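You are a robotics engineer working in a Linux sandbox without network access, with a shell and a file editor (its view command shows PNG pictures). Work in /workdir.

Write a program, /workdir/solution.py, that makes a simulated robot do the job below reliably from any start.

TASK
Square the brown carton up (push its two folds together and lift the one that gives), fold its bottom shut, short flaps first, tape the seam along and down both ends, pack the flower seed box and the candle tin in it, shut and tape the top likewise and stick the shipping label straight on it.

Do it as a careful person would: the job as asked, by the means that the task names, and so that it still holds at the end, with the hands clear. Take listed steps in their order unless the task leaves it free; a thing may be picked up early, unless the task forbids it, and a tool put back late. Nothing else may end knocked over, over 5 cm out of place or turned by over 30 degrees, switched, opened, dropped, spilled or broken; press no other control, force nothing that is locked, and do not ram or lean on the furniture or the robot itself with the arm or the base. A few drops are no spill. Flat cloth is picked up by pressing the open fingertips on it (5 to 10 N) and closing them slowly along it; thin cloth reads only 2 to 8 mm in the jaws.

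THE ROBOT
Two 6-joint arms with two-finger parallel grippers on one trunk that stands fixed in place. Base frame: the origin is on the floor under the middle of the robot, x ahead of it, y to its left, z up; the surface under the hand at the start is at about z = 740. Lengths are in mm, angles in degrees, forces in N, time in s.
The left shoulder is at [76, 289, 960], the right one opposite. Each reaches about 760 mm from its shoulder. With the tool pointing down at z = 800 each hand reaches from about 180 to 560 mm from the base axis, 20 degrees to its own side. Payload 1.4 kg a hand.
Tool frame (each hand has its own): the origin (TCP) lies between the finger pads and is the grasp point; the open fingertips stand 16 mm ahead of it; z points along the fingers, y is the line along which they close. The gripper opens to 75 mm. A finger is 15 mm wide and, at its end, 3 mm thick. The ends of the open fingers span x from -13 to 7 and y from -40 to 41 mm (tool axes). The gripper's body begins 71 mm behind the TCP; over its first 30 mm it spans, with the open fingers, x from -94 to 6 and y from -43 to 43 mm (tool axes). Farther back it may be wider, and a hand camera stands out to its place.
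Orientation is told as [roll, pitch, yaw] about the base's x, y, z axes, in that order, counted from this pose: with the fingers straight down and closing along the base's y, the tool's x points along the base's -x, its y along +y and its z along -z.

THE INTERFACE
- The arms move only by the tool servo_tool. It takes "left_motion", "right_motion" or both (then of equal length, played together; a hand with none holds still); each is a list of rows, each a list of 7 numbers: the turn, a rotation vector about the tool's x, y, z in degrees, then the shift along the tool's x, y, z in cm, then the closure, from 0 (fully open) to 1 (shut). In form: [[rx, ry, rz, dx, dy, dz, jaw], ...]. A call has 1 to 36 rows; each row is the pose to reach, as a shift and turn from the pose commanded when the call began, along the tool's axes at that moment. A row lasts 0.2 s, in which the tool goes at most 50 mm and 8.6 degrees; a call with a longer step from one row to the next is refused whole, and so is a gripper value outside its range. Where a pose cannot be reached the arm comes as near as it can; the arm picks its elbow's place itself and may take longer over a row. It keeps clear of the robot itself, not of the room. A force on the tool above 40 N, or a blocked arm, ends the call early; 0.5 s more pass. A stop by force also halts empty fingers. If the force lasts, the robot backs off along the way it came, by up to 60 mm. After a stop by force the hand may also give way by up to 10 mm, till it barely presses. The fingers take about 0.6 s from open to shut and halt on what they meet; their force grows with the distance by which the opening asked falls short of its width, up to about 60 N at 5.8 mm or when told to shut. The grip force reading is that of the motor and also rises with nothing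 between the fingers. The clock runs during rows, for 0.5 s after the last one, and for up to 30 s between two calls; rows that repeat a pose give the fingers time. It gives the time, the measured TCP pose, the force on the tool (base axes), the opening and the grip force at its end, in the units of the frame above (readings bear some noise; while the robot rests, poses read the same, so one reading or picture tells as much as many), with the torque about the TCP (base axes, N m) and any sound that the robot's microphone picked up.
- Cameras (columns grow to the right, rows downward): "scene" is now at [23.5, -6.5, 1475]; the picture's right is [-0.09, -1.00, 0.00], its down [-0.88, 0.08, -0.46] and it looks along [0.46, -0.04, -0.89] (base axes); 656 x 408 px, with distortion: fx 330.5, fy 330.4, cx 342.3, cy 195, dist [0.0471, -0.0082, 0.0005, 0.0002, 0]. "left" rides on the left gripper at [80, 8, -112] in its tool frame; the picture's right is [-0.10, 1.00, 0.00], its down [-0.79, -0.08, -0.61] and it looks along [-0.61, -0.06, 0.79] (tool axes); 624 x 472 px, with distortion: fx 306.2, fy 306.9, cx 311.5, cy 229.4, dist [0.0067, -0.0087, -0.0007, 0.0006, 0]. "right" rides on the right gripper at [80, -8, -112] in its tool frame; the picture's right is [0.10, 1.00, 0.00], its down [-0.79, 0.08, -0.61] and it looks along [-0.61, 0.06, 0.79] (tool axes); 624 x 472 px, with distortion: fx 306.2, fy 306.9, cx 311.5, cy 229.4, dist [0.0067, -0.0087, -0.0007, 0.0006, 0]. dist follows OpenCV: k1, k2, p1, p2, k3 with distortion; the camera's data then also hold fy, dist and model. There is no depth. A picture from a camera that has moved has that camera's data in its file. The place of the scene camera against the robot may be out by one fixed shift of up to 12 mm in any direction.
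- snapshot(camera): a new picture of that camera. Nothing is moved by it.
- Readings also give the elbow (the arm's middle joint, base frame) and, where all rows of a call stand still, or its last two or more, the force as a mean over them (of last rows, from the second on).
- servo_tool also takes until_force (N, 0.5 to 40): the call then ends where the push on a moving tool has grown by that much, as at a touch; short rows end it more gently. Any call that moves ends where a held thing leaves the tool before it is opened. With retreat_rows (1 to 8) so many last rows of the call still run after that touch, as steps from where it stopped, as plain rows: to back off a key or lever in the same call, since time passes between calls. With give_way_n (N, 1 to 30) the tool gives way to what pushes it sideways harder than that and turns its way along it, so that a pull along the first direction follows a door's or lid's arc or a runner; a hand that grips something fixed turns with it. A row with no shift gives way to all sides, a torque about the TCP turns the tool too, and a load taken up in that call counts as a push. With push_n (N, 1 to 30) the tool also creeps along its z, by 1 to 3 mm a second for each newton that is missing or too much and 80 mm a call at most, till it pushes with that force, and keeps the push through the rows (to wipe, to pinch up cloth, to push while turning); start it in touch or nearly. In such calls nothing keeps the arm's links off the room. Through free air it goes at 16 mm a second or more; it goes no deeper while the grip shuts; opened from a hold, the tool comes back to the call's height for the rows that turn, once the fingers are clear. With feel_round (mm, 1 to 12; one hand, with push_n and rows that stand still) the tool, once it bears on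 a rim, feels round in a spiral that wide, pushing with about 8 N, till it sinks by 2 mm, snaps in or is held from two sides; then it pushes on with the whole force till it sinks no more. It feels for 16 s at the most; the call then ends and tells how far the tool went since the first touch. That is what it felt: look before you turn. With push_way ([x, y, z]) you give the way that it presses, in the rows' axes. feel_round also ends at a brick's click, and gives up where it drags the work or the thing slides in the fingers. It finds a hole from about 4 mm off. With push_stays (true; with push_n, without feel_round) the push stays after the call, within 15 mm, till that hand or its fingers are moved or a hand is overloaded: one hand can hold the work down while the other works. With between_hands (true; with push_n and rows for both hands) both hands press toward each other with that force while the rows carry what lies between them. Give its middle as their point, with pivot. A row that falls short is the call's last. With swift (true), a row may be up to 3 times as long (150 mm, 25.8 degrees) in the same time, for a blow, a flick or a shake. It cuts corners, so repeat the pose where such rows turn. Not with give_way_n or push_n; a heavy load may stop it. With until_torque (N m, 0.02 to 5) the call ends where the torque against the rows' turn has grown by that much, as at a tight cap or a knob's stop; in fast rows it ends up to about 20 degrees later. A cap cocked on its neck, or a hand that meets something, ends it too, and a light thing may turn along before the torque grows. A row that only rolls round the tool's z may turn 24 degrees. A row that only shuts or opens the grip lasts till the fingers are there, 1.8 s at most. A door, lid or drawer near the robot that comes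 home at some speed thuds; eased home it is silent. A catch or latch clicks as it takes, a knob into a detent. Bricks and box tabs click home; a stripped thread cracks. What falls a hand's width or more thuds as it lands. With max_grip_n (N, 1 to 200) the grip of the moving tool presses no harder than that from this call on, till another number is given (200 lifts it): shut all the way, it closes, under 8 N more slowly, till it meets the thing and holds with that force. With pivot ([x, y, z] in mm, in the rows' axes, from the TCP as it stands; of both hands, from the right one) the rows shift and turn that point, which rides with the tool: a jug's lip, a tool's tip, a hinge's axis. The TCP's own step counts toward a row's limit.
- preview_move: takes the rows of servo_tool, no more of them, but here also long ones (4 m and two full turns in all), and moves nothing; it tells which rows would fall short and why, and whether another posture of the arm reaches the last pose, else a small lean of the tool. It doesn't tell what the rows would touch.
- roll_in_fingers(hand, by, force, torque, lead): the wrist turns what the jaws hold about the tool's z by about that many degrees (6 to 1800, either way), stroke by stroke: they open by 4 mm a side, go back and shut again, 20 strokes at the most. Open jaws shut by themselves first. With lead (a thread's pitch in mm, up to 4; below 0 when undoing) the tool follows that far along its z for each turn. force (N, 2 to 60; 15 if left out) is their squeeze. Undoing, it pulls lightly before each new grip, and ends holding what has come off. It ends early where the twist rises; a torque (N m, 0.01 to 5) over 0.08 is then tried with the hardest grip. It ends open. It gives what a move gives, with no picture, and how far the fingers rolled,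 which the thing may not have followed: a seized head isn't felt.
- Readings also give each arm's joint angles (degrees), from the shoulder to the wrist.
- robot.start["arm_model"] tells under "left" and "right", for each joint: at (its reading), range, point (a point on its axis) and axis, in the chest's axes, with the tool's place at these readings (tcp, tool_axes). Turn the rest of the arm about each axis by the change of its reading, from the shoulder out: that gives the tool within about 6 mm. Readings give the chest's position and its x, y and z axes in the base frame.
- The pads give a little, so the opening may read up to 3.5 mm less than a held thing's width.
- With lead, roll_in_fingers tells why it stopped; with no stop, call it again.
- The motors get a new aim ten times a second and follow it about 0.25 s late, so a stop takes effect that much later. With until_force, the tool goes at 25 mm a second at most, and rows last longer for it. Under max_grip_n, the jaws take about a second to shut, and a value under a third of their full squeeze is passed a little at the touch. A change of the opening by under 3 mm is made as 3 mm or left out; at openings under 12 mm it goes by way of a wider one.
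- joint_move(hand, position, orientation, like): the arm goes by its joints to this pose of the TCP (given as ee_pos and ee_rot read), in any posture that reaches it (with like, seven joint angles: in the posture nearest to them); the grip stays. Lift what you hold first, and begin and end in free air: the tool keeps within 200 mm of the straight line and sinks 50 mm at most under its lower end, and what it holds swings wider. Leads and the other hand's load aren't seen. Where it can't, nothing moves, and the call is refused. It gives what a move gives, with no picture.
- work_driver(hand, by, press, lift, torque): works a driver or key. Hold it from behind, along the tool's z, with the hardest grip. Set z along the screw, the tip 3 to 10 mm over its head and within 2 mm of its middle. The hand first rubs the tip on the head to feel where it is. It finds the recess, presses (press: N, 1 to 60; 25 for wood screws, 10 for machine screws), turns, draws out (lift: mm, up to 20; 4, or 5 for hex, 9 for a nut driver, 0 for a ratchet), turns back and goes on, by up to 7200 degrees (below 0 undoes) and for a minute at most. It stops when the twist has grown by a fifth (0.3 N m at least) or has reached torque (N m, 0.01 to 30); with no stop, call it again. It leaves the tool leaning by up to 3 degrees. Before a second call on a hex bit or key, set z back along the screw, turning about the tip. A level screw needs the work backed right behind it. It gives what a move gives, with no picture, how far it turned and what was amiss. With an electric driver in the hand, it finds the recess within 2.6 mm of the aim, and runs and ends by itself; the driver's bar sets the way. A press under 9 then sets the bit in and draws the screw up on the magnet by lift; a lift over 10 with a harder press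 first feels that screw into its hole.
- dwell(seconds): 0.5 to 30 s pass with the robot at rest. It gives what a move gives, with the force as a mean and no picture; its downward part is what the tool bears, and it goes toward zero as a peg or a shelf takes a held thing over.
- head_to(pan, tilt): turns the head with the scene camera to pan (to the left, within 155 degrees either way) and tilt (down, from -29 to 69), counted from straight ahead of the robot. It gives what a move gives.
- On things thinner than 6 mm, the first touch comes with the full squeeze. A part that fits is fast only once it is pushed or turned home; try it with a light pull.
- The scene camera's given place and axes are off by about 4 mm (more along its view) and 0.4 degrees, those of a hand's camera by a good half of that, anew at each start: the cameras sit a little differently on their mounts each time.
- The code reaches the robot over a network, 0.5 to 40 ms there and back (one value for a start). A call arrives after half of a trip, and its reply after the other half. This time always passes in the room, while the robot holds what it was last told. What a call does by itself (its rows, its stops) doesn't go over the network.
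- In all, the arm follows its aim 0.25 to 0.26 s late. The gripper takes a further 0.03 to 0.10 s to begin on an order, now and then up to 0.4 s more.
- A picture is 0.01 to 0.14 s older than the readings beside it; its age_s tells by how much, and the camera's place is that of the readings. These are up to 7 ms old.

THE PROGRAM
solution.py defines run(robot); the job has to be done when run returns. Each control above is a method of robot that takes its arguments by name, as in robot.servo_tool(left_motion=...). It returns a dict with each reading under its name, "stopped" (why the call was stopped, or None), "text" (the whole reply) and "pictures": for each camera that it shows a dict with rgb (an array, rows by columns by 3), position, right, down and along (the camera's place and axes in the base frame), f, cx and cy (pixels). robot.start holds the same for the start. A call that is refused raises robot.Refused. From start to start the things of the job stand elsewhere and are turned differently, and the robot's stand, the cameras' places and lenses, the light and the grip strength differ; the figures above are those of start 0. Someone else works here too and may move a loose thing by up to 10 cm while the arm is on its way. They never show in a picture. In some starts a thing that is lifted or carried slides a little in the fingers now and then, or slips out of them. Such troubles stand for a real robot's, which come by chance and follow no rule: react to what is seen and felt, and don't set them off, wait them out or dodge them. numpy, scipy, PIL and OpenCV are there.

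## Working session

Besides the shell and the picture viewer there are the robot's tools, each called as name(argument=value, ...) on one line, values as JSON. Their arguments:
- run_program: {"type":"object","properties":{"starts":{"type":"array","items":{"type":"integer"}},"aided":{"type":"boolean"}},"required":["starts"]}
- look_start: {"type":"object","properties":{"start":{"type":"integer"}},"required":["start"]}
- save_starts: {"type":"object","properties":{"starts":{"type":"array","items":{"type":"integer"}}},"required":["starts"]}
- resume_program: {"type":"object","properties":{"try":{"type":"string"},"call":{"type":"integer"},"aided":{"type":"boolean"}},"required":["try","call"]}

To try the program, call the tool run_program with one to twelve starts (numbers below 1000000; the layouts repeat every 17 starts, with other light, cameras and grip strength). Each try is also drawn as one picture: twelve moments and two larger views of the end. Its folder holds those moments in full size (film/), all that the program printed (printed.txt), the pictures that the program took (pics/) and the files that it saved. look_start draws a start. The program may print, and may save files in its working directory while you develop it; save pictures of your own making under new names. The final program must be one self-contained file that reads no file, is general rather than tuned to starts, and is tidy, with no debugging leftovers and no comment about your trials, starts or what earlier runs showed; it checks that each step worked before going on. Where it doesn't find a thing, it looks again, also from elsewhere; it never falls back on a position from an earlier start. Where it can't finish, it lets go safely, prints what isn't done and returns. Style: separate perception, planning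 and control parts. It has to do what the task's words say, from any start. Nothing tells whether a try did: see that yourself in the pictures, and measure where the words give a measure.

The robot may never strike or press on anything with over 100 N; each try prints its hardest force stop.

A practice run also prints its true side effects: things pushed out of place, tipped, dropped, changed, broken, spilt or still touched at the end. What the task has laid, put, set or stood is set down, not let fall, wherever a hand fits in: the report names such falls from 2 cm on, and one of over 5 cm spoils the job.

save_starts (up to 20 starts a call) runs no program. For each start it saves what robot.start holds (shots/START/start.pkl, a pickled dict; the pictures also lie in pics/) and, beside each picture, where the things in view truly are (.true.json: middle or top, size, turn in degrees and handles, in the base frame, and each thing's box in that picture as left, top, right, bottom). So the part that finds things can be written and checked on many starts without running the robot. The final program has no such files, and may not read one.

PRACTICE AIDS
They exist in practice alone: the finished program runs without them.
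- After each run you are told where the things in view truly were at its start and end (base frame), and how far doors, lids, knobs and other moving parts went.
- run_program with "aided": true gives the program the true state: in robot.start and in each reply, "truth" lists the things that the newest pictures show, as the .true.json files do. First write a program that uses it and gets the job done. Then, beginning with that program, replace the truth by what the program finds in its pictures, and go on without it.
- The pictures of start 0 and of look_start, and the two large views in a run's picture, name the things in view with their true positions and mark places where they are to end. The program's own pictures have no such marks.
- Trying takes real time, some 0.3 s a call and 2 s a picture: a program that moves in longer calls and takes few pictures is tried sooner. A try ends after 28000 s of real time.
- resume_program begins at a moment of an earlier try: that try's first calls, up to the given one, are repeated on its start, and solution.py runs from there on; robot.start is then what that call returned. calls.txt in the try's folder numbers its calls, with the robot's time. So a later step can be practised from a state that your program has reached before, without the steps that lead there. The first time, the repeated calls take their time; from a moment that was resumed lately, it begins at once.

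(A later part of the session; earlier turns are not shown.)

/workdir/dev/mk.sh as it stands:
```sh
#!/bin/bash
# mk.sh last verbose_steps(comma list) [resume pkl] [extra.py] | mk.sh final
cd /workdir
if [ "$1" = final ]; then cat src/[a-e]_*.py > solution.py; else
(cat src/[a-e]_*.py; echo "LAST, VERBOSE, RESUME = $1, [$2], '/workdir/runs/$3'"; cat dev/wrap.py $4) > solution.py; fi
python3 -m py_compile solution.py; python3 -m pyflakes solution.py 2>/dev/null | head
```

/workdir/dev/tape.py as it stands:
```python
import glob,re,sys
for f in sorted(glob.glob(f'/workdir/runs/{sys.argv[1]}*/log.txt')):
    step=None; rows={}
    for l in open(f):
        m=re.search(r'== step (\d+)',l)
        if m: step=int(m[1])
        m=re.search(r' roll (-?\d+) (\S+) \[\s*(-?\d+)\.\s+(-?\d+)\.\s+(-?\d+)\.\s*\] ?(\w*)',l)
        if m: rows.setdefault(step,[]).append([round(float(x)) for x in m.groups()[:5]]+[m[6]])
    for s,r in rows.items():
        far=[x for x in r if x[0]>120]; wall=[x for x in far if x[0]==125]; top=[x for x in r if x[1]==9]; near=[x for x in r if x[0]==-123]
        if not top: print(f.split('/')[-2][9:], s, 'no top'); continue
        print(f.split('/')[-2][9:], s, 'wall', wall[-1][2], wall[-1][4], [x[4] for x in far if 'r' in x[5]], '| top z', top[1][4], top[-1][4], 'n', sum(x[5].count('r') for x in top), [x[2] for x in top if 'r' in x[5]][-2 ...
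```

run_program(starts=[163,164,165,166,168,170,171,172,173,174])

```text
start 163: the program ran to its end; ended at 676 s after 636 calls; force stops 0; side effects: none; picture: runs/129_start163/film.png
truly, at the start (base frame, mm): brown carton middle [335.0, -187.0, 742.0], turned -99.0 degrees; flower seed box middle [255.0, 47.0, 760.0], turned 131.0 degrees; brown carton inside top [291.0, -179.0, 818.0], turned -99.0 degrees; candle tin middle [417.0, 144.0, 761.0], turned 163.0 degrees; shipping label middle [525.0, 116.0, 815.0], turned -76.0 degrees; brown carton left wall middle [341.0, -152.0, 748.0], turned to 2.0 degrees (shut 90.0, open 0.0); brown carton left top flap middle [425.0, -165.0, 748.0], turned to 0.0 degrees (shut 90.0, open 0.0); brown carton front top flap middle [423.0, -201.0, 742.0], turned to 0.0 degrees (shut 90.0, open 0.0); brown carton left bottom flap middle [257.0, -138.0, 748.0], turned to 0.0 degrees (shut 90.0, open 0.0); brown carton front bottom flap middle [248.0, -172.0, 742.0], turned to 0.0 degrees (shut 90.0, open 0.0); brown carton back wall middle [312.0, -334.0, 751.0], turned to 178.0 degrees (shut 90.0, open 0.0); brown carton back top flap middle [399.0, -349.0, 751.0], turned to 0.0 degrees (shut 90.0, open 0.0); brown carton back bottom flap middle [224.0, -320.0, 751.0], turned to 0.0 degrees (shut 90.0, open 0.0); label feeder middle [550.0, 122.0, 777.0], turned -76.0 degrees; spare tape roll middle [335.0, 355.0, 764.0], turned -90.0 degrees; spare printer roll middle [555.0, 325.0, 780.0], turned -90.0 degrees
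truly, at the end (base frame, mm): brown carton middle [435.0, -60.0, 866.0], turned -178.0 degrees; flower seed box middle [344.0, 230.0, 760.0], turned 180.0 degrees; brown carton inside top [438.0, -137.0, 911.0], turned -178.0 degrees; candle tin middle [459.0, 218.0, 761.0], turned 111.0 degrees; shipping label middle [525.0, 116.0, 815.0], turned -76.0 degrees; spare tape roll middle [335.0, 355.0, 764.0], turned -90.0 degrees; spare tape roll middle [415.0, -755.0, 764.0], turned -90.0 degrees; brown carton back wall middle [434.0, -214.0, 866.0], turned to 92.6 degrees (shut 90.0, open 0.0); spare printer roll middle [555.0, 325.0, 780.0], turned -90.0 degrees; brown carton right wall middle [323.0, -140.0, 866.0], turned to 87.4 degrees (shut 90.0, open 0.0); brown carton right bottom flap middle [361.0, -141.0, 913.0], turned to 90.0 degrees (shut 90.0, open 0.0); brown carton back bottom flap middle [433.0, -175.0, 917.0], turned to 90.3 degrees (shut 90.0, open 0.0); brown carton back top flap middle [434.0, -212.0, 778.0], turned to 2.0 degrees (shut 90.0, open 0.0); label feeder middle [550.0, 122.0, 777.0], turned -76.0 degrees; brown carton right top flap middle [323.0, -140.0, 782.0], turned to 0.0 degrees (shut 90.0, open 0.0)
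truly, parts that move: brown carton left wall turns from 90 (shut) to 0 (open) degrees: 2 at the start, 2 to 135 on the way, 87.4 at the end; brown carton left top flap turns from 90 (shut) to 0 (open) degrees: 0 at the start, 0 to 12.2 on the way, 1.2 at the end; brown carton front top flap turns from 90 (shut) to 0 (open) degrees: 0 at the start, -2.7 to 4 on the way, 0.7 at the end; brown carton left bottom flap turns from 90 (shut) to 0 (open) degrees: 0 at the start, 0 to 145.6 on the way, 90.1 at the end; brown carton front bottom flap turns from 90 (shut) to 0 (open) degrees: 0 at the start, -0.5 to 90.3 on the way, 90.3 at the end; brown carton back wall turns from 90 (shut) to 0 (open) degrees: 178 at the start, 45 to 178 on the way, 92.6 at the end; brown carton back top flap turns from 90 (shut) to 0 (open) degrees: 0 at the start, -7.4 to 9.8 on the way, 2 at the end; brown carton back bottom flap turns from 90 (shut) to 0 (open) degrees: 0 at the start, -14.9 to 90.3 on the way, 90.3 at the end
[0:0] [1:6] [2:51] [3:51] [4:90] [5:123] [6:145] [7:192] [8:241] [9:261] [10:415] trouble: stopped in row 28 (right hand): the held thing left the tool
trouble: the tape gun is not to be seen
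trouble: the tape gun is not to be seen
trouble: the tape gun is not to be seen
trouble: the tape gun is not to be seen
not done: tape the bottom

start 164: the program ran to its end; ended at 1251 s after 1256 calls; force stops 0; side effects: none; picture: runs/129_start164/film.png
truly, at the start (base frame, mm): brown carton middle [413.0, -253.0, 742.0], turned -72.0 degrees; flower seed box middle [419.0, -30.0, 760.0], turned -161.0 degrees; brown carton inside top [371.0, -267.0, 818.0], turned -72.0 degrees; candle tin middle [368.0, 119.0, 761.0], turned -63.0 degrees; shipping label middle [528.0, 145.0, 815.0], turned -112.0 degrees; brown carton left wall middle [402.0, -220.0, 748.0], turned to 2.0 degrees (shut 90.0, open 0.0); brown carton left bottom flap middle [321.0, -247.0, 748.0], turned to 0.0 degrees (shut 90.0, open 0.0); brown carton front bottom flap middle [329.0, -281.0, 742.0], turned to 0.0 degrees (shut 90.0, open 0.0); brown carton left top flap middle [482.0, -193.0, 748.0], turned to 0.0 degrees (shut 90.0, open 0.0); brown carton front top flap middle [497.0, -225.0, 742.0], turned to 0.0 degrees (shut 90.0, open 0.0); spare tape roll middle [435.0, 305.0, 764.0], turned -90.0 degrees; brown carton back wall middle [460.0, -395.0, 751.0], turned to 178.0 degrees (shut 90.0, open 0.0); brown carton back bottom flap middle [376.0, -424.0, 751.0], turned to 0.0 degrees (shut 90.0, open 0.0); brown carton back top flap middle [545.0, -367.0, 751.0], turned to 0.0 degrees (shut 90.0, open 0.0); label feeder middle [552.0, 136.0, 777.0], turned -112.0 degrees; spare printer roll middle [655.0, 275.0, 780.0], turned -90.0 degrees
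truly, at the end (base frame, mm): brown carton middle [456.0, -192.0, 792.0], turned -171.0 degrees; shipping label middle [439.0, -90.0, 845.0], turned -81.0 degrees; spare tape roll middle [435.0, 305.0, 764.0], turned -90.0 degrees; label feeder middle [552.0, 136.0, 777.0], turned -112.0 degrees; brown carton back wall middle [425.0, -41.0, 792.0], turned to 92.6 degrees (shut 90.0, open 0.0)
truly, parts that move: brown carton left wall turns from 90 (shut) to 0 (open) degrees: 2 at the start, 2 to 135 on the way, 87.4 at the end; brown carton left bottom flap turns from 90 (shut) to 0 (open) degrees: 0 at the start, 0 to 143.5 on the way, 89.7 at the end; brown carton front bottom flap turns from 90 (shut) to 0 (open) degrees: 0 at the start, -2.1 to 90.3 on the way, 90 at the end; brown carton left top flap turns from 90 (shut) to 0 (open) degrees: 0 at the start, 0 to 148.4 on the way, 90.1 at the end; brown carton front top flap turns from 90 (shut) to 0 (open) degrees: 0 at the start, -2.1 to 90.3 on the way, 90.2 at the end; brown carton back wall turns from 90 (shut) to 0 (open) degrees: 178 at the start, 45 to 178 on the way, 92.6 at the end; brown carton back bottom flap turns from 90 (shut) to 0 (open) degrees: 0 at the start, -10.7 to 90.3 on the way, 90 at the end; brown carton back top flap turns from 90 (shut) to 0 (open) degrees: 0 at the start, -0.4 to 90.3 on the way, 90.3 at the end
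[0:0] [1:6] [2:53] [3:53] [4:97] [5:136] [6:162] [7:209] [8:260] [9:284] [10:484] [11:672] [12:738] [13:780] [14:824] [15:968] [16:1141] end [1256, 1250.5]

start 165: the program ran to its end; ended at 1356 s after 1406 calls; force stops 0; side effects: none; picture: runs/129_start165/film.png
truly, at the start (base frame, mm): brown carton middle [445.0, -132.0, 742.0], turned -78.0 degrees; flower seed box middle [276.0, 130.0, 760.0], turned 114.0 degrees; brown carton inside top [402.0, -142.0, 818.0], turned -78.0 degrees; candle tin middle [300.0, 231.0, 761.0], turned -129.0 degrees; shipping label middle [593.0, 70.0, 815.0], turned -86.0 degrees; brown carton left bottom flap middle [355.0, -116.0, 748.0], turned to 0.0 degrees (shut 90.0, open 0.0); brown carton front bottom flap middle [359.0, -151.0, 742.0], turned to 0.0 degrees (shut 90.0, open 0.0); brown carton left wall middle [438.0, -98.0, 748.0], turned to 2.0 degrees (shut 90.0, open 0.0); spare tape roll middle [385.0, 355.0, 764.0], turned -90.0 degrees; brown carton back bottom flap middle [390.0, -298.0, 751.0], turned to 0.0 degrees (shut 90.0, open 0.0); brown carton left top flap middle [521.0, -80.0, 748.0], turned to 0.0 degrees (shut 90.0, open 0.0); label feeder middle [619.0, 72.0, 777.0], turned -86.0 degrees; brown carton front top flap middle [532.0, -114.0, 742.0], turned to 0.0 degrees (shut 90.0, open 0.0); brown carton back wall middle [477.0, -279.0, 751.0], turned to 178.0 degrees (shut 90.0, open 0.0); spare printer roll middle [605.0, 325.0, 780.0], turned -90.0 degrees; brown carton back top flap middle [564.0, -260.0, 751.0], turned to 0.0 degrees (shut 90.0, open 0.0)
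truly, at the end (base frame, mm): brown carton middle [453.0, -184.0, 792.0], turned -166.0 degrees; shipping label middle [428.0, -83.0, 845.0], turned -76.0 degrees; spare tape roll middle [385.0, 355.0, 764.0], turned -90.0 degrees; green tape gun middle [476.0, -532.0, 769.0], turned 14.0 degrees; spare tape roll middle [465.0, -755.0, 764.0], turned -90.0 degrees; brown carton back wall middle [412.0, -36.0, 792.0], turned to 92.1 degrees (shut 90.0, open 0.0); brown carton right wall middle [324.0, -136.0, 792.0], turned to 87.9 degrees (shut 90.0, open 0.0); brown carton right top flap middle [360.0, -126.0, 839.0], turned to 89.9 degrees (shut 90.0, open 0.0)
truly, parts that move: brown carton left bottom flap turns from 90 (shut) to 0 (open) degrees: 0 at the start, 0 to 144.3 on the way, 89.7 at the end; brown carton front bottom flap turns from 90 (shut) to 0 (open) degrees: 0 at the start, -1.8 to 90.3 on the way, 90 at the end; brown carton left wall turns from 90 (shut) to 0 (open) degrees: 2 at the start, 2 to 135 on the way, 87.9 at the end; brown carton back bottom flap turns from 90 (shut) to 0 (open) degrees: 0 at the start, -13.8 to 90.3 on the way, 90 at the end; brown carton left top flap turns from 90 (shut) to 0 (open) degrees: 0 at the start, 0 to 146.8 on the way, 89.9 at the end; brown carton front top flap turns from 90 (shut) to 0 (open) degrees: 0 at the start, -4.9 to 90.3 on the way, 90.2 at the end; brown carton back wall turns from 90 (shut) to 0 (open) degrees: 178 at the start, 45 to 178 on the way, 92.1 at the end; brown carton back top flap turns from 90 (shut) to 0 (open) degrees: 0 at the start, -3.1 to 90.2 on the way, 90 at the end
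[0:0] [1:6] [2:52] [3:52] [4:87] [5:87] [6:155] [7:200] [8:247] [9:267] [10:533] trouble: stopped in row 28 (right hand): the held thing left the tool
[11:745] [12:807] [13:851] [14:899] [15:1077] trouble: stopped in row 18 (right hand): the held thing left the tool
[16:1293] end [1406, 1355.5]

start 166: the program ran to its end; ended at 1183 s after 1220 calls; force stops 0; side effects: none; picture: runs/129_start166/film.png
truly, at the start (base frame, mm): brown carton middle [389.0, -217.0, 742.0], turned -100.0 degrees; flower seed box middle [335.0, -7.0, 760.0], turned 78.0 degrees; brown carton inside top [345.0, -209.0, 818.0], turned -100.0 degrees; candle tin middle [301.0, 100.0, 761.0], turned -118.0 degrees; shipping label middle [536.0, 24.0, 815.0], turned -104.0 degrees; brown carton left bottom flap middle [312.0, -167.0, 748.0], turned to 0.0 degrees (shut 90.0, open 0.0); brown carton front bottom flap middle [301.0, -201.0, 742.0], turned to 0.0 degrees (shut 90.0, open 0.0); brown carton left wall middle [395.0, -182.0, 748.0], turned to 2.0 degrees (shut 90.0, open 0.0); brown carton back bottom flap middle [275.0, -348.0, 751.0], turned to 0.0 degrees (shut 90.0, open 0.0); brown carton back wall middle [362.0, -364.0, 751.0], turned to 178.0 degrees (shut 90.0, open 0.0); brown carton left top flap middle [479.0, -197.0, 748.0], turned to 0.0 degrees (shut 90.0, open 0.0); brown carton front top flap middle [476.0, -232.0, 742.0], turned to 0.0 degrees (shut 90.0, open 0.0); brown carton back top flap middle [450.0, -380.0, 751.0], turned to 0.0 degrees (shut 90.0, open 0.0); spare tape roll middle [385.0, 255.0, 764.0], turned -90.0 degrees; label feeder middle [561.0, 18.0, 777.0], turned -104.0 degrees; leaflet middle [674.0, -318.0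, 873.0], turned -101.0 degrees
truly, at the end (base frame, mm): brown carton middle [453.0, -231.0, 792.0], turned -172.0 degrees; shipping label middle [441.0, -126.0, 845.0], turned -83.0 degrees; spare tape roll middle [385.0, 255.0, 764.0], turned -90.0 degrees; green tape gun middle [482.0, -662.0, 769.0], turned -11.0 degrees; brown carton right top flap middle [366.0, -164.0, 839.0], turned to 90.0 degrees (shut 90.0, open 0.0); brown carton right wall middle [329.0, -170.0, 792.0], turned to 87.4 degrees (shut 90.0, open 0.0); brown carton front top flap middle [448.0, -193.0, 843.0], turned to 90.3 degrees (shut 90.0, open 0.0)
truly, parts that move: brown carton left bottom flap turns from 90 (shut) to 0 (open) degrees: 0 at the start, 0 to 145.4 on the way, 89.7 at the end; brown carton front bottom flap turns from 90 (shut) to 0 (open) degrees: 0 at the start, -0.4 to 90.3 on the way, 90 at the end; brown carton left wall turns from 90 (shut) to 0 (open) degrees: 2 at the start, 2 to 135 on the way, 87.4 at the end; brown carton back bottom flap turns from 90 (shut) to 0 (open) degrees: 0 at the start, -14.9 to 90.3 on the way, 90 at the end; brown carton back wall turns from 90 (shut) to 0 (open) degrees: 178 at the start, 45 to 178 on the way, 92.6 at the end; brown carton left top flap turns from 90 (shut) to 0 (open) degrees: 0 at the start, 0 to 150.1 on the way, 91 at the end; brown carton front top flap turns from 90 (shut) to 0 (open) degrees: 0 at the start, -2.1 to 90.3 on the way, 90.3 at the end; brown carton back top flap turns from 90 (shut) to 0 (open) degrees: 0 at the start, -7.3 to 90.3 on the way, 90.3 at the end
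[0:0] [1:6] [2:54] [3:54] [4:93] [5:132] [6:156] [7:201] [8:252] [9:278] [10:446] [11:626] [12:686] [13:729] [14:773] [15:931] [16:1109] end [1220, 1182.7]

start 168: the program ran to its end; ended at 1139 s after 1188 calls; force stops 0; side effects: none; picture: runs/129_start168/film.png
truly, at the start (base frame, mm): brown carton middle [369.0, -47.0, 742.0], turned -66.0 degrees; flower seed box middle [374.0, 279.0, 760.0], turned -20.0 degrees; brown carton inside top [329.0, -65.0, 818.0], turned -66.0 degrees; candle tin middle [447.0, 159.0, 761.0], turned -176.0 degrees; shipping label middle [537.0, 191.0, 815.0], turned -100.0 degrees; brown carton left bottom flap middle [277.0, -50.0, 748.0], turned to 0.0 degrees (shut 90.0, open 0.0); brown carton front bottom flap middle [288.0, -84.0, 742.0], turned to 0.0 degrees (shut 90.0, open 0.0); brown carton left wall middle [355.0, -15.0, 748.0], turned to 2.0 degrees (shut 90.0, open 0.0); brown carton left top flap middle [432.0, 20.0, 748.0], turned to 0.0 degrees (shut 90.0, open 0.0); brown carton back bottom flap middle [350.0, -220.0, 751.0], turned to 0.0 degrees (shut 90.0, open 0.0); spare tape roll middle [385.0, 405.0, 764.0], turned -90.0 degrees; brown carton front top flap middle [450.0, -10.0, 742.0], turned to 0.0 degrees (shut 90.0, open 0.0); brown carton back wall middle [431.0, -183.0, 751.0], turned to 178.0 degrees (shut 90.0, open 0.0); brown carton back top flap middle [512.0, -147.0, 751.0], turned to 0.0 degrees (shut 90.0, open 0.0); label feeder middle [563.0, 186.0, 777.0], turned -100.0 degrees; spare printer roll middle [605.0, 375.0, 780.0], turned -90.0 degrees
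truly, at the end (base frame, mm): shipping label middle [426.0, -81.0, 845.0], turned -77.0 degrees; spare tape roll middle [385.0, 405.0, 764.0], turned -90.0 degrees; green tape gun middle [464.0, -535.0, 769.0], turned -11.0 degrees; spare tape roll middle [465.0, -705.0, 764.0], turned -90.0 degrees; label feeder middle [563.0, 186.0, 777.0], turned -100.0 degrees; brown carton back wall middle [408.0, -36.0, 792.0], turned to 92.5 degrees (shut 90.0, open 0.0); brown carton right wall middle [319.0, -135.0, 792.0], turned to 87.5 degrees (shut 90.0, open 0.0); brown carton right top flap middle [356.0, -125.0, 839.0], turned to 90.0 degrees (shut 90.0, open 0.0)
truly, parts that move: brown carton left bottom flap turns from 90 (shut) to 0 (open) degrees: 0 at the start, 0 to 142.5 on the way, 89.7 at the end; brown carton front bottom flap turns from 90 (shut) to 0 (open) degrees: 0 at the start, -1.8 to 90.3 on the way, 90 at the end; brown carton left wall turns from 90 (shut) to 0 (open) degrees: 2 at the start, 2 to 135 on the way, 87.5 at the end; brown carton left top flap turns from 90 (shut) to 0 (open) degrees: 0 at the start, 0 to 148.7 on the way, 90.3 at the end; brown carton back bottom flap turns from 90 (shut) to 0 (open) degrees: 0 at the start, -14 to 90.3 on the way, 90 at the end; brown carton front top flap turns from 90 (shut) to 0 (open) degrees: 0 at the start, -1.9 to 90.3 on the way, 90.2 at the end; brown carton back wall turns from 90 (shut) to 0 (open) degrees: 178 at the start, 45 to 178 on the way, 92.5 at the end; brown carton back top flap turns from 90 (shut) to 0 (open) degrees: 0 at the start, -0.6 to 90.3 on the way, 90.3 at the end
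[0:0] [1:6] [2:53] [3:53] [4:53] [5:53] [6:103] [7:148] [8:199] [9:225] [10:401] [11:575] [12:645] [13:689] [14:731] [15:901] [16:1079] end [1188, 1139.2]

start 170: the program ran to its end; ended at 708 s after 716 calls; force stops 0; side effects: none; picture: runs/129_start170/film.png
truly, at the start (base frame, mm): brown carton middle [381.0, -168.0, 742.0], turned -89.0 degrees; flower seed box middle [248.0, -14.0, 760.0], turned 103.0 degrees; brown carton inside top [337.0, -169.0, 818.0], turned -89.0 degrees; candle tin middle [320.0, 88.0, 761.0], turned -126.0 degrees; shipping label middle [522.0, 143.0, 815.0], turned -114.0 degrees; brown carton left bottom flap middle [296.0, -135.0, 748.0], turned to 0.0 degrees (shut 90.0, open 0.0); brown carton front bottom flap middle [292.0, -170.0, 742.0], turned to 0.0 degrees (shut 90.0, open 0.0); brown carton left wall middle [381.0, -133.0, 748.0], turned to 2.0 degrees (shut 90.0, open 0.0); label feeder middle [546.0, 132.0, 777.0], turned -114.0 degrees; brown carton back bottom flap middle [295.0, -320.0, 751.0], turned to 0.0 degrees (shut 90.0, open 0.0); brown carton back wall middle [384.0, -318.0, 751.0], turned to 178.0 degrees (shut 90.0, open 0.0); brown carton left top flap middle [466.0, -132.0, 748.0], turned to 0.0 degrees (shut 90.0, open 0.0); brown carton front top flap middle [470.0, -167.0, 742.0], turned to 0.0 degrees (shut 90.0, open 0.0); brown carton back top flap middle [473.0, -317.0, 751.0], turned to 0.0 degrees (shut 90.0, open 0.0); spare tape roll middle [335.0, 405.0, 764.0], turned -90.0 degrees; spare printer roll middle [555.0, 375.0, 780.0], turned -90.0 degrees
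truly, at the end (base frame, mm): brown carton middle [433.0, -47.0, 866.0], turned -179.0 degrees; flower seed box middle [366.0, 210.0, 760.0], turned -177.0 degrees; brown carton inside top [435.0, -124.0, 911.0], turned -179.0 degrees; candle tin middle [404.0, 309.0, 761.0], turned 127.0 degrees; shipping label middle [522.0, 143.0, 815.0], turned -114.0 degrees; green tape gun middle [257.0, 216.0, 767.0], turned -56.0 degrees; spare tape roll middle [335.0, 405.0, 764.0], turned -90.0 degrees; spare tape roll middle [415.0, -705.0, 764.0], turned -90.0 degrees; spare printer roll middle [555.0, 375.0, 780.0], turned -90.0 degrees; brown carton right wall middle [321.0, -126.0, 866.0], turned to 88.6 degrees (shut 90.0, open 0.0); brown carton back bottom flap middle [432.0, -163.0, 917.0], turned to 90.3 degrees (shut 90.0, open 0.0); brown carton right bottom flap middle [359.0, -126.0, 913.0], turned to 90.0 degrees (shut 90.0, open 0.0); label feeder middle [546.0, 132.0, 777.0], turned -114.0 degrees; brown carton front bottom flap middle [434.0, -85.0, 917.0], turned to 90.3 degrees (shut 90.0, open 0.0)
truly, parts that move: brown carton left bottom flap turns from 90 (shut) to 0 (open) degrees: 0 at the start, 0 to 144 on the way, 90 at the end; brown carton front bottom flap turns from 90 (shut) to 0 (open) degrees: 0 at the start, -1 to 90.3 on the way, 90.3 at the end; brown carton left wall turns from 90 (shut) to 0 (open) degrees: 2 at the start, 2 to 135 on the way, 88.6 at the end; brown carton back bottom flap turns from 90 (shut) to 0 (open) degrees: 0 at the start, -12.3 to 90.3 on the way, 90.3 at the end; brown carton back wall turns from 90 (shut) to 0 (open) degrees: 178 at the start, 45 to 178 on the way, 91.4 at the end; brown carton left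 top flap turns from 90 (shut) to 0 (open) degrees: 0 at the start, 0 to 8 on the way, 1.3 at the end; brown carton front top flap turns from 90 (shut) to 0 (open) degrees: 0 at the start, -1.7 to 4.9 on the way, 0.1 at the end; brown carton back top flap turns from 90 (shut) to 0 (open) degrees: 0 at the start, -4.2 to 3.6 on the way, 1.8 at the end
[0:0] [1:6] [2:53] [3:53] [4:90] [5:131] [6:153] [7:200] [8:253] [9:275] [10:445] trouble: stopped in row 2 (right hand): the held thing left the tool
trouble: the tape gun is out of reach
trouble: the tape gun has been moved
trouble: the left hand has come down on something
trouble: the tape gun is out of reach
not done: tape the bottom

start 171: the program ran to its end; ended at 1253 s after 1245 calls; force stops 0; side effects: none; picture: runs/129_start171/film.png
truly, at the start (base frame, mm): brown carton middle [474.0, -265.0, 742.0], turned -75.0 degrees; flower seed box middle [502.0, -58.0, 760.0], turned -146.0 degrees; brown carton inside top [431.0, -277.0, 818.0], turned -75.0 degrees; candle tin middle [560.0, 66.0, 761.0], turned 85.0 degrees; shipping label middle [673.0, 47.0, 815.0], turned -116.0 degrees; brown carton left bottom flap middle [383.0, -254.0, 748.0], turned to 0.0 degrees (shut 90.0, open 0.0); brown carton front bottom flap middle [389.0, -289.0, 742.0], turned to 0.0 degrees (shut 90.0, open 0.0); brown carton left wall middle [465.0, -231.0, 748.0], turned to 2.0 degrees (shut 90.0, open 0.0); brown carton back bottom flap middle [428.0, -433.0, 751.0], turned to 0.0 degrees (shut 90.0, open 0.0); brown carton left top flap middle [547.0, -209.0, 748.0], turned to 0.0 degrees (shut 90.0, open 0.0); brown carton back wall middle [514.0, -410.0, 751.0], turned to 178.0 degrees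 (shut 90.0, open 0.0); brown carton front top flap middle [560.0, -242.0, 742.0], turned to 0.0 degrees (shut 90.0, open 0.0); spare tape roll middle [485.0, 255.0, 764.0], turned -90.0 degrees; brown carton back top flap middle [600.0, -386.0, 751.0], turned to 0.0 degrees (shut 90.0, open 0.0); green tape gun middle [519.0, -593.0, 769.0], turned 9.0 degrees
truly, at the end (base frame, mm): brown carton middle [451.0, -184.0, 792.0], turned -167.0 degrees; shipping label middle [424.0, -81.0, 845.0], turned -77.0 degrees; spare tape roll middle [485.0, 255.0, 764.0], turned -90.0 degrees; green tape gun middle [522.0, -598.0, 769.0], turned 9.0 degrees; brown carton back wall middle [409.0, -36.0, 792.0], turned to 92.6 degrees (shut 90.0, open 0.0); brown carton right wall middle [321.0, -136.0, 792.0], turned to 87.4 degrees (shut 90.0, open 0.0); brown carton right top flap middle [358.0, -125.0, 839.0], turned to 90.0 degrees (shut 90.0, open 0.0)
truly, parts that move: brown carton left bottom flap turns from 90 (shut) to 0 (open) degrees: 0 at the start, 0 to 144.6 on the way, 89.7 at the end; brown carton front bottom flap turns from 90 (shut) to 0 (open) degrees: 0 at the start, -1.8 to 90.3 on the way, 90 at the end; brown carton left wall turns from 90 (shut) to 0 (open) degrees: 2 at the start, 2 to 135 on the way, 87.4 at the end; brown carton back bottom flap turns from 90 (shut) to 0 (open) degrees: 0 at the start, -12.7 to 90.3 on the way, 90 at the end; brown carton left top flap turns from 90 (shut) to 0 (open) degrees: 0 at the start, 0 to 148.9 on the way, 90.4 at the end; brown carton back wall turns from 90 (shut) to 0 (open) degrees: 178 at the start, 45 to 178 on the way, 92.6 at the end; brown carton front top flap turns from 90 (shut) to 0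 (open) degrees: 0 at the start, -1.9 to 90.3 on the way, 90.3 at the end; brown carton back top flap turns from 90 (shut) to 0 (open) degrees: 0 at the start, -0.8 to 90.3 on the way, 90.3 at the end
[0:0] [1:6] [2:54] [3:54] trouble: stopped in row 7 (left hand): the held thing left the tool
[4:129] [5:166] [6:192] [7:238] [8:291] [9:317] [10:483] [11:668] [12:734] [13:780] [14:828] [15:964] [16:1140] end [1245, 1252.8]

start 172: the program ran to its end; ended at 1228 s after 1222 calls; force stops 0; side effects: none; picture: runs/129_start172/film.png
truly, at the start (base frame, mm): brown carton middle [465.0, -229.0, 742.0], turned -93.0 degrees; flower seed box middle [363.0, 52.0, 760.0], turned -86.0 degrees; brown carton inside top [421.0, -227.0, 818.0], turned -93.0 degrees; candle tin middle [465.0, 140.0, 761.0], turned -118.0 degrees; shipping label middle [617.0, 58.0, 815.0], turned -114.0 degrees; brown carton left bottom flap middle [382.0, -190.0, 748.0], turned to 0.0 degrees (shut 90.0, open 0.0); brown carton front bottom flap middle [377.0, -225.0, 742.0], turned to 0.0 degrees (shut 90.0, open 0.0); brown carton left wall middle [467.0, -194.0, 748.0], turned to 2.0 degrees (shut 90.0, open 0.0); brown carton back bottom flap middle [370.0, -375.0, 751.0], turned to 0.0 degrees (shut 90.0, open 0.0); spare tape roll middle [435.0, 255.0, 764.0], turned -90.0 degrees; brown carton left top flap middle [552.0, -198.0, 748.0], turned to 0.0 degrees (shut 90.0, open 0.0); brown carton back wall middle [459.0, -379.0, 751.0], turned to 178.0 degrees (shut 90.0, open 0.0); brown carton front top flap middle [554.0, -233.0, 742.0], turned to 0.0 degrees (shut 90.0, open 0.0); brown carton back top flap middle [548.0, -383.0, 751.0], turned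 to 0.0 degrees (shut 90.0, open 0.0); label feeder middle [641.0, 48.0, 777.0], turned -114.0 degrees
truly, at the end (base frame, mm): brown carton middle [459.0, -181.0, 792.0], turned -166.0 degrees; shipping label middle [435.0, -77.0, 845.0], turned -76.0 degrees; spare tape roll middle [435.0, 255.0, 764.0], turned -90.0 degrees; brown carton back wall middle [418.0, -33.0, 792.0], turned to 92.1 degrees (shut 90.0, open 0.0); green tape gun middle [550.0, -625.0, 769.0], turned 14.0 degrees; brown carton right wall middle [330.0, -134.0, 792.0], turned to 87.9 degrees (shut 90.0, open 0.0)
truly, parts that move: brown carton left bottom flap turns from 90 (shut) to 0 (open) degrees: 0 at the start, 0 to 148 on the way, 89.7 at the end; brown carton front bottom flap turns from 90 (shut) to 0 (open) degrees: 0 at the start, -0.4 to 90.3 on the way, 90 at the end; brown carton left wall turns from 90 (shut) to 0 (open) degrees: 2 at the start, 2 to 135 on the way, 87.9 at the end; brown carton back bottom flap turns from 90 (shut) to 0 (open) degrees: 0 at the start, -10.5 to 90.3 on the way, 90 at the end; brown carton left top flap turns from 90 (shut) to 0 (open) degrees: 0 at the start, 0 to 145.1 on the way, 90 at the end; brown carton back wall turns from 90 (shut) to 0 (open) degrees: 178 at the start, 45 to 178 on the way, 92.1 at the end; brown carton front top flap turns from 90 (shut) to 0 (open) degrees: 0 at the start, -2.8 to 90.3 on the way, 90.2 at the end; brown carton back top flap turns from 90 (shut) to 0 (open) degrees: 0 at the start, -1.5 to 90.3 on the way, 90.3 at the end
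[0:0] [1:6] [2:53] [3:53] [4:92] [5:92] [6:118] [7:164] [8:217] [9:237] [10:389] [11:625] [12:691] [13:739] [14:787] [15:929] [16:1115] end [1222, 1227.9]

start 173: the program ran to its end; ended at 1209 s after 1248 calls; force stops 0; side effects: none; picture: runs/129_start173/film.png
truly, at the start (base frame, mm): flower seed box middle [350.0, -44.0, 760.0], turned -15.0 degrees; brown carton inside top [427.0, -239.0, 818.0], turned -85.0 degrees; candle tin middle [468.0, 21.0, 761.0], turned -20.0 degrees; shipping label middle [577.0, -19.0, 815.0], turned -89.0 degrees; spare tape roll middle [385.0, 305.0, 764.0], turned -90.0 degrees; brown carton front bottom flap middle [383.0, -243.0, 742.0], turned to 0.0 degrees (shut 90.0, open 0.0); brown carton left bottom flap middle [383.0, -208.0, 748.0], turned to 0.0 degrees (shut 90.0, open 0.0); brown carton back bottom flap middle [396.0, -392.0, 751.0], turned to 0.0 degrees (shut 90.0, open 0.0); brown carton left wall middle [468.0, -200.0, 748.0], turned to 2.0 degrees (shut 90.0, open 0.0); brown carton back wall middle [485.0, -384.0, 751.0], turned to 178.0 degrees (shut 90.0, open 0.0); brown carton left top flap middle [553.0, -192.0, 748.0], turned to 0.0 degrees (shut 90.0, open 0.0); brown carton front top flap middle [560.0, -227.0, 742.0], turned to 0.0 degrees (shut 90.0, open 0.0); brown carton back top flap middle [573.0, -376.0, 751.0], turned to 0.0 degrees (shut 90.0, open 0.0); spare printer roll middle [605.0, 275.0, 780.0], turned -90.0 degrees; label feeder middle [603.0, -19.0, 777.0], turned -89.0 degrees
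truly, at the end (base frame, mm): brown carton middle [467.0, -265.0, 792.0], turned -179.0 degrees; shipping label middle [464.0, -159.0, 845.0], turned -89.0 degrees; spare tape roll middle [385.0, 305.0, 764.0], turned -90.0 degrees; green tape gun middle [491.0, -631.0, 769.0], turned 4.0 degrees; brown carton right top flap middle [389.0, -188.0, 839.0], turned to 90.0 degrees (shut 90.0, open 0.0); brown carton right wall middle [350.0, -190.0, 792.0], turned to 87.5 degrees (shut 90.0, open 0.0); brown carton front top flap middle [466.0, -227.0, 843.0], turned to 90.3 degrees (shut 90.0, open 0.0); spare printer roll middle [605.0, 275.0, 780.0], turned -90.0 degrees
truly, parts that move: brown carton front bottom flap turns from 90 (shut) to 0 (open) degrees: 0 at the start, -0.8 to 90.3 on the way, 90 at the end; brown carton left bottom flap turns from 90 (shut) to 0 (open) degrees: 0 at the start, 0 to 145.3 on the way, 89.7 at the end; brown carton back bottom flap turns from 90 (shut) to 0 (open) degrees: 0 at the start, -13.5 to 90.3 on the way, 90 at the end; brown carton left wall turns from 90 (shut) to 0 (open) degrees: 2 at the start, 2 to 135 on the way, 87.5 at the end; brown carton back wall turns from 90 (shut) to 0 (open) degrees: 178 at the start, 45 to 178 on the way, 92.5 at the end; brown carton left top flap turns from 90 (shut) to 0 (open) degrees: 0 at the start, 0 to 151.2 on the way, 91.9 at the end; brown carton front top flap turns from 90 (shut) to 0 (open) degrees: 0 at the start, 0 to 90.4 on the way, 90.3 at the end; brown carton back top flap turns from 90 (shut) to 0 (open) degrees: 0 at the start, -7.3 to 90.4 on the way, 90.3 at the end
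[0:0] [1:6] [2:51] [3:51] [4:86] [5:127] [6:151] [7:198] [8:251] [9:277] [10:445] [11:627] [12:697] [13:745] [14:785] [15:965] [16:1145] end [1248, 1208.7]

start 174: the program ran to its end; ended at 1155 s after 1204 calls; force stops 0; side effects: none; picture: runs/129_start174/film.png
truly, at the start (base frame, mm): brown carton middle [399.0, -160.0, 742.0], turned -95.0 degrees; flower seed box middle [315.0, 69.0, 760.0], turned 167.0 degrees; brown carton inside top [355.0, -156.0, 818.0], turned -95.0 degrees; candle tin middle [388.0, 216.0, 761.0], turned 12.0 degrees; shipping label middle [567.0, 91.0, 815.0], turned -122.0 degrees; brown carton front bottom flap middle [311.0, -152.0, 742.0], turned to 0.0 degrees (shut 90.0, open 0.0); brown carton left bottom flap middle [318.0, -117.0, 748.0], turned to 0.0 degrees (shut 90.0, open 0.0); brown carton back bottom flap middle [297.0, -301.0, 751.0], turned to 0.0 degrees (shut 90.0, open 0.0); brown carton left wall middle [402.0, -125.0, 748.0], turned to 2.0 degrees (shut 90.0, open 0.0); brown carton back wall middle [385.0, -310.0, 751.0], turned to 178.0 degrees (shut 90.0, open 0.0); brown carton front top flap middle [488.0, -169.0, 742.0], turned to 0.0 degrees (shut 90.0, open 0.0); brown carton left top flap middle [487.0, -133.0, 748.0], turned to 0.0 degrees (shut 90.0, open 0.0); brown carton back top flap middle [473.0, -318.0, 751.0], turned to 0.0 degrees (shut 90.0, open 0.0); label feeder middle [589.0, 77.0, 777.0], turned -122.0 degrees; spare tape roll middle [385.0, 355.0, 764.0], turned -90.0 degrees; green tape gun middle [468.0, -521.0, 769.0], turned 5.0 degrees
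truly, at the end (base frame, mm): brown carton middle [453.0, -181.0, 792.0], turned -167.0 degrees; candle tin middle [415.0, -92.0, 766.0], turned -157.0 degrees; shipping label middle [567.0, 91.0, 815.0], turned -122.0 degrees; spare tape roll middle [385.0, 355.0, 764.0], turned -90.0 degrees; spare tape roll middle [465.0, -755.0, 764.0], turned -90.0 degrees; brown carton back wall middle [412.0, -33.0, 792.0], turned to 92.6 degrees (shut 90.0, open 0.0); brown carton back top flap middle [420.0, -70.0, 843.0], turned to 90.3 degrees (shut 90.0, open 0.0); spare printer roll middle [605.0, 325.0, 780.0], turned -90.0 degrees
truly, parts that move: brown carton front bottom flap turns from 90 (shut) to 0 (open) degrees: 0 at the start, -1 to 90.3 on the way, 90 at the end; brown carton left bottom flap turns from 90 (shut) to 0 (open) degrees: 0 at the start, 0 to 144.1 on the way, 89.7 at the end; brown carton back bottom flap turns from 90 (shut) to 0 (open) degrees: 0 at the start, -11.2 to 90.3 on the way, 90.1 at the end; brown carton left wall turns from 90 (shut) to 0 (open) degrees: 2 at the start, 2 to 135 on the way, 87.4 at the end; brown carton back wall turns from 90 (shut) to 0 (open) degrees: 178 at the start, 45 to 178 on the way, 92.6 at the end; brown carton front top flap turns from 90 (shut) to 0 (open) degrees: 0 at the start, -0.6 to 90.3 on the way, 90.3 at the end; brown carton left top flap turns from 90 (shut) to 0 (open) degrees: 0 at the start, 0 to 148.5 on the way, 90.1 at the end; brown carton back top flap turns from 90 (shut) to 0 (open) degrees: 0 at the start, -2.9 to 90.3 on the way, 90.3 at the end
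[0:0] [1:6] [2:52] [3:52] [4:88] [5:88] [6:140] [7:185] [8:234] [9:260] [10:414] [11:588] [12:648] [13:690] [14:736] [15:990] trouble: stopped in row 26 (right hand): the held thing left the tool
trouble: the tape gun is not to be seen
trouble: the tape gun is not to be seen
trouble: the tape gun is not to be seen
trouble: the tape gun is not to be seen
not done: tape the top
```

```bash
cd /workdir && dev/mk.sh final; python3 dev/tape.py 129
```

```text
163 10 wall 125 -17 [-55, -43, -17] | top z 8 5 n 12 [-78, -93] end -93 | near -118 [-17, -24, -49]
164 10 wall 125 -18 [-51, -43, -18] | top z 8 6 n 12 [-79, -93] end -93 | near -117 [-14, -47]
164 15 wall 128 -21 [-60, -57, -43, -21] | top z 5 4 n 11 [-69, -84] end -84 | near -117 [-23, -30, -48, -58]
165 10 wall 124 -18 [-53, -34, -18] | top z 9 9 n 12 [-76, -88] end -88 | near -117 [-12, -39]
165 15 wall 123 -14 [-61, -47, -36, -14] | top z 13 11 n 12 [-78, -92] end -92 | near -122 [-17, -42, -51]
166 10 wall 124 -23 [-53, -44, -23] | top z 5 4 n 12 [-76, -92] end -92 | near -117 [-16, -34, -49]
166 15 wall 126 -22 [-61, -57, -41, -22] | top z 5 2 n 11 [-77, -90] end -90 | near -118 [-27, -53, -62]
168 10 wall 123 -19 [-46, -33, -19] | top z 11 9 n 11 [-81, -93] end -93 | near -119 [-10, -26, -43]
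168 15 wall 123 -13 [-60, -50, -36, -13] | top z 10 7 n 10 [-81, -95] end -95 | near -122 [-20, -28, -46, -62]
Traceback (most recent call last):
  File "/workdir/dev/tape.py", line 12, in <module>
    print(f.split('/')[-2][9:], s, 'wall', wall[-1][2], wall[-1][4], [x[4] for x in far if 'r' in x[5]], '| top z', top[1][4], top[-1][4], 'n', sum(x[5].count('r') for x in top), [x[2] for x in top if 'r' in x[5]][-2:], 'end', top[-1][2], '| near', near[2][2] if near else None, [x[4] for x in near if 'r' in x[5]])
                                                                                                                                                                                                                                                         ~~~~^^^
IndexError: list index out of range
```

```bash
cd /workdir && ls runs | tail -12 && cat dev/lg.sh
```

```text
127_start167
128_start161
129_start163
129_start164
129_start165
129_start166
129_start168
129_start170
129_start171
129_start172
129_start173
129_start174
#!/bin/bash
# lg.sh run [from step] [to step]: compact log
awk -v a="${2:-0}" -v b="${3:-99}" '/== step/{s=$5} s>=a && s<=b' /workdir/runs/$1*/log.txt | sed -E 's/ +/ /g; s/\[ /[/g; s/\. / /g; s/\.\]/]/g' | awk '{k=$0; sub(/^[0-9]+ [0-9]+s /,"",k); if(k!=p) print; p=k}' | cut -c1-200
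```

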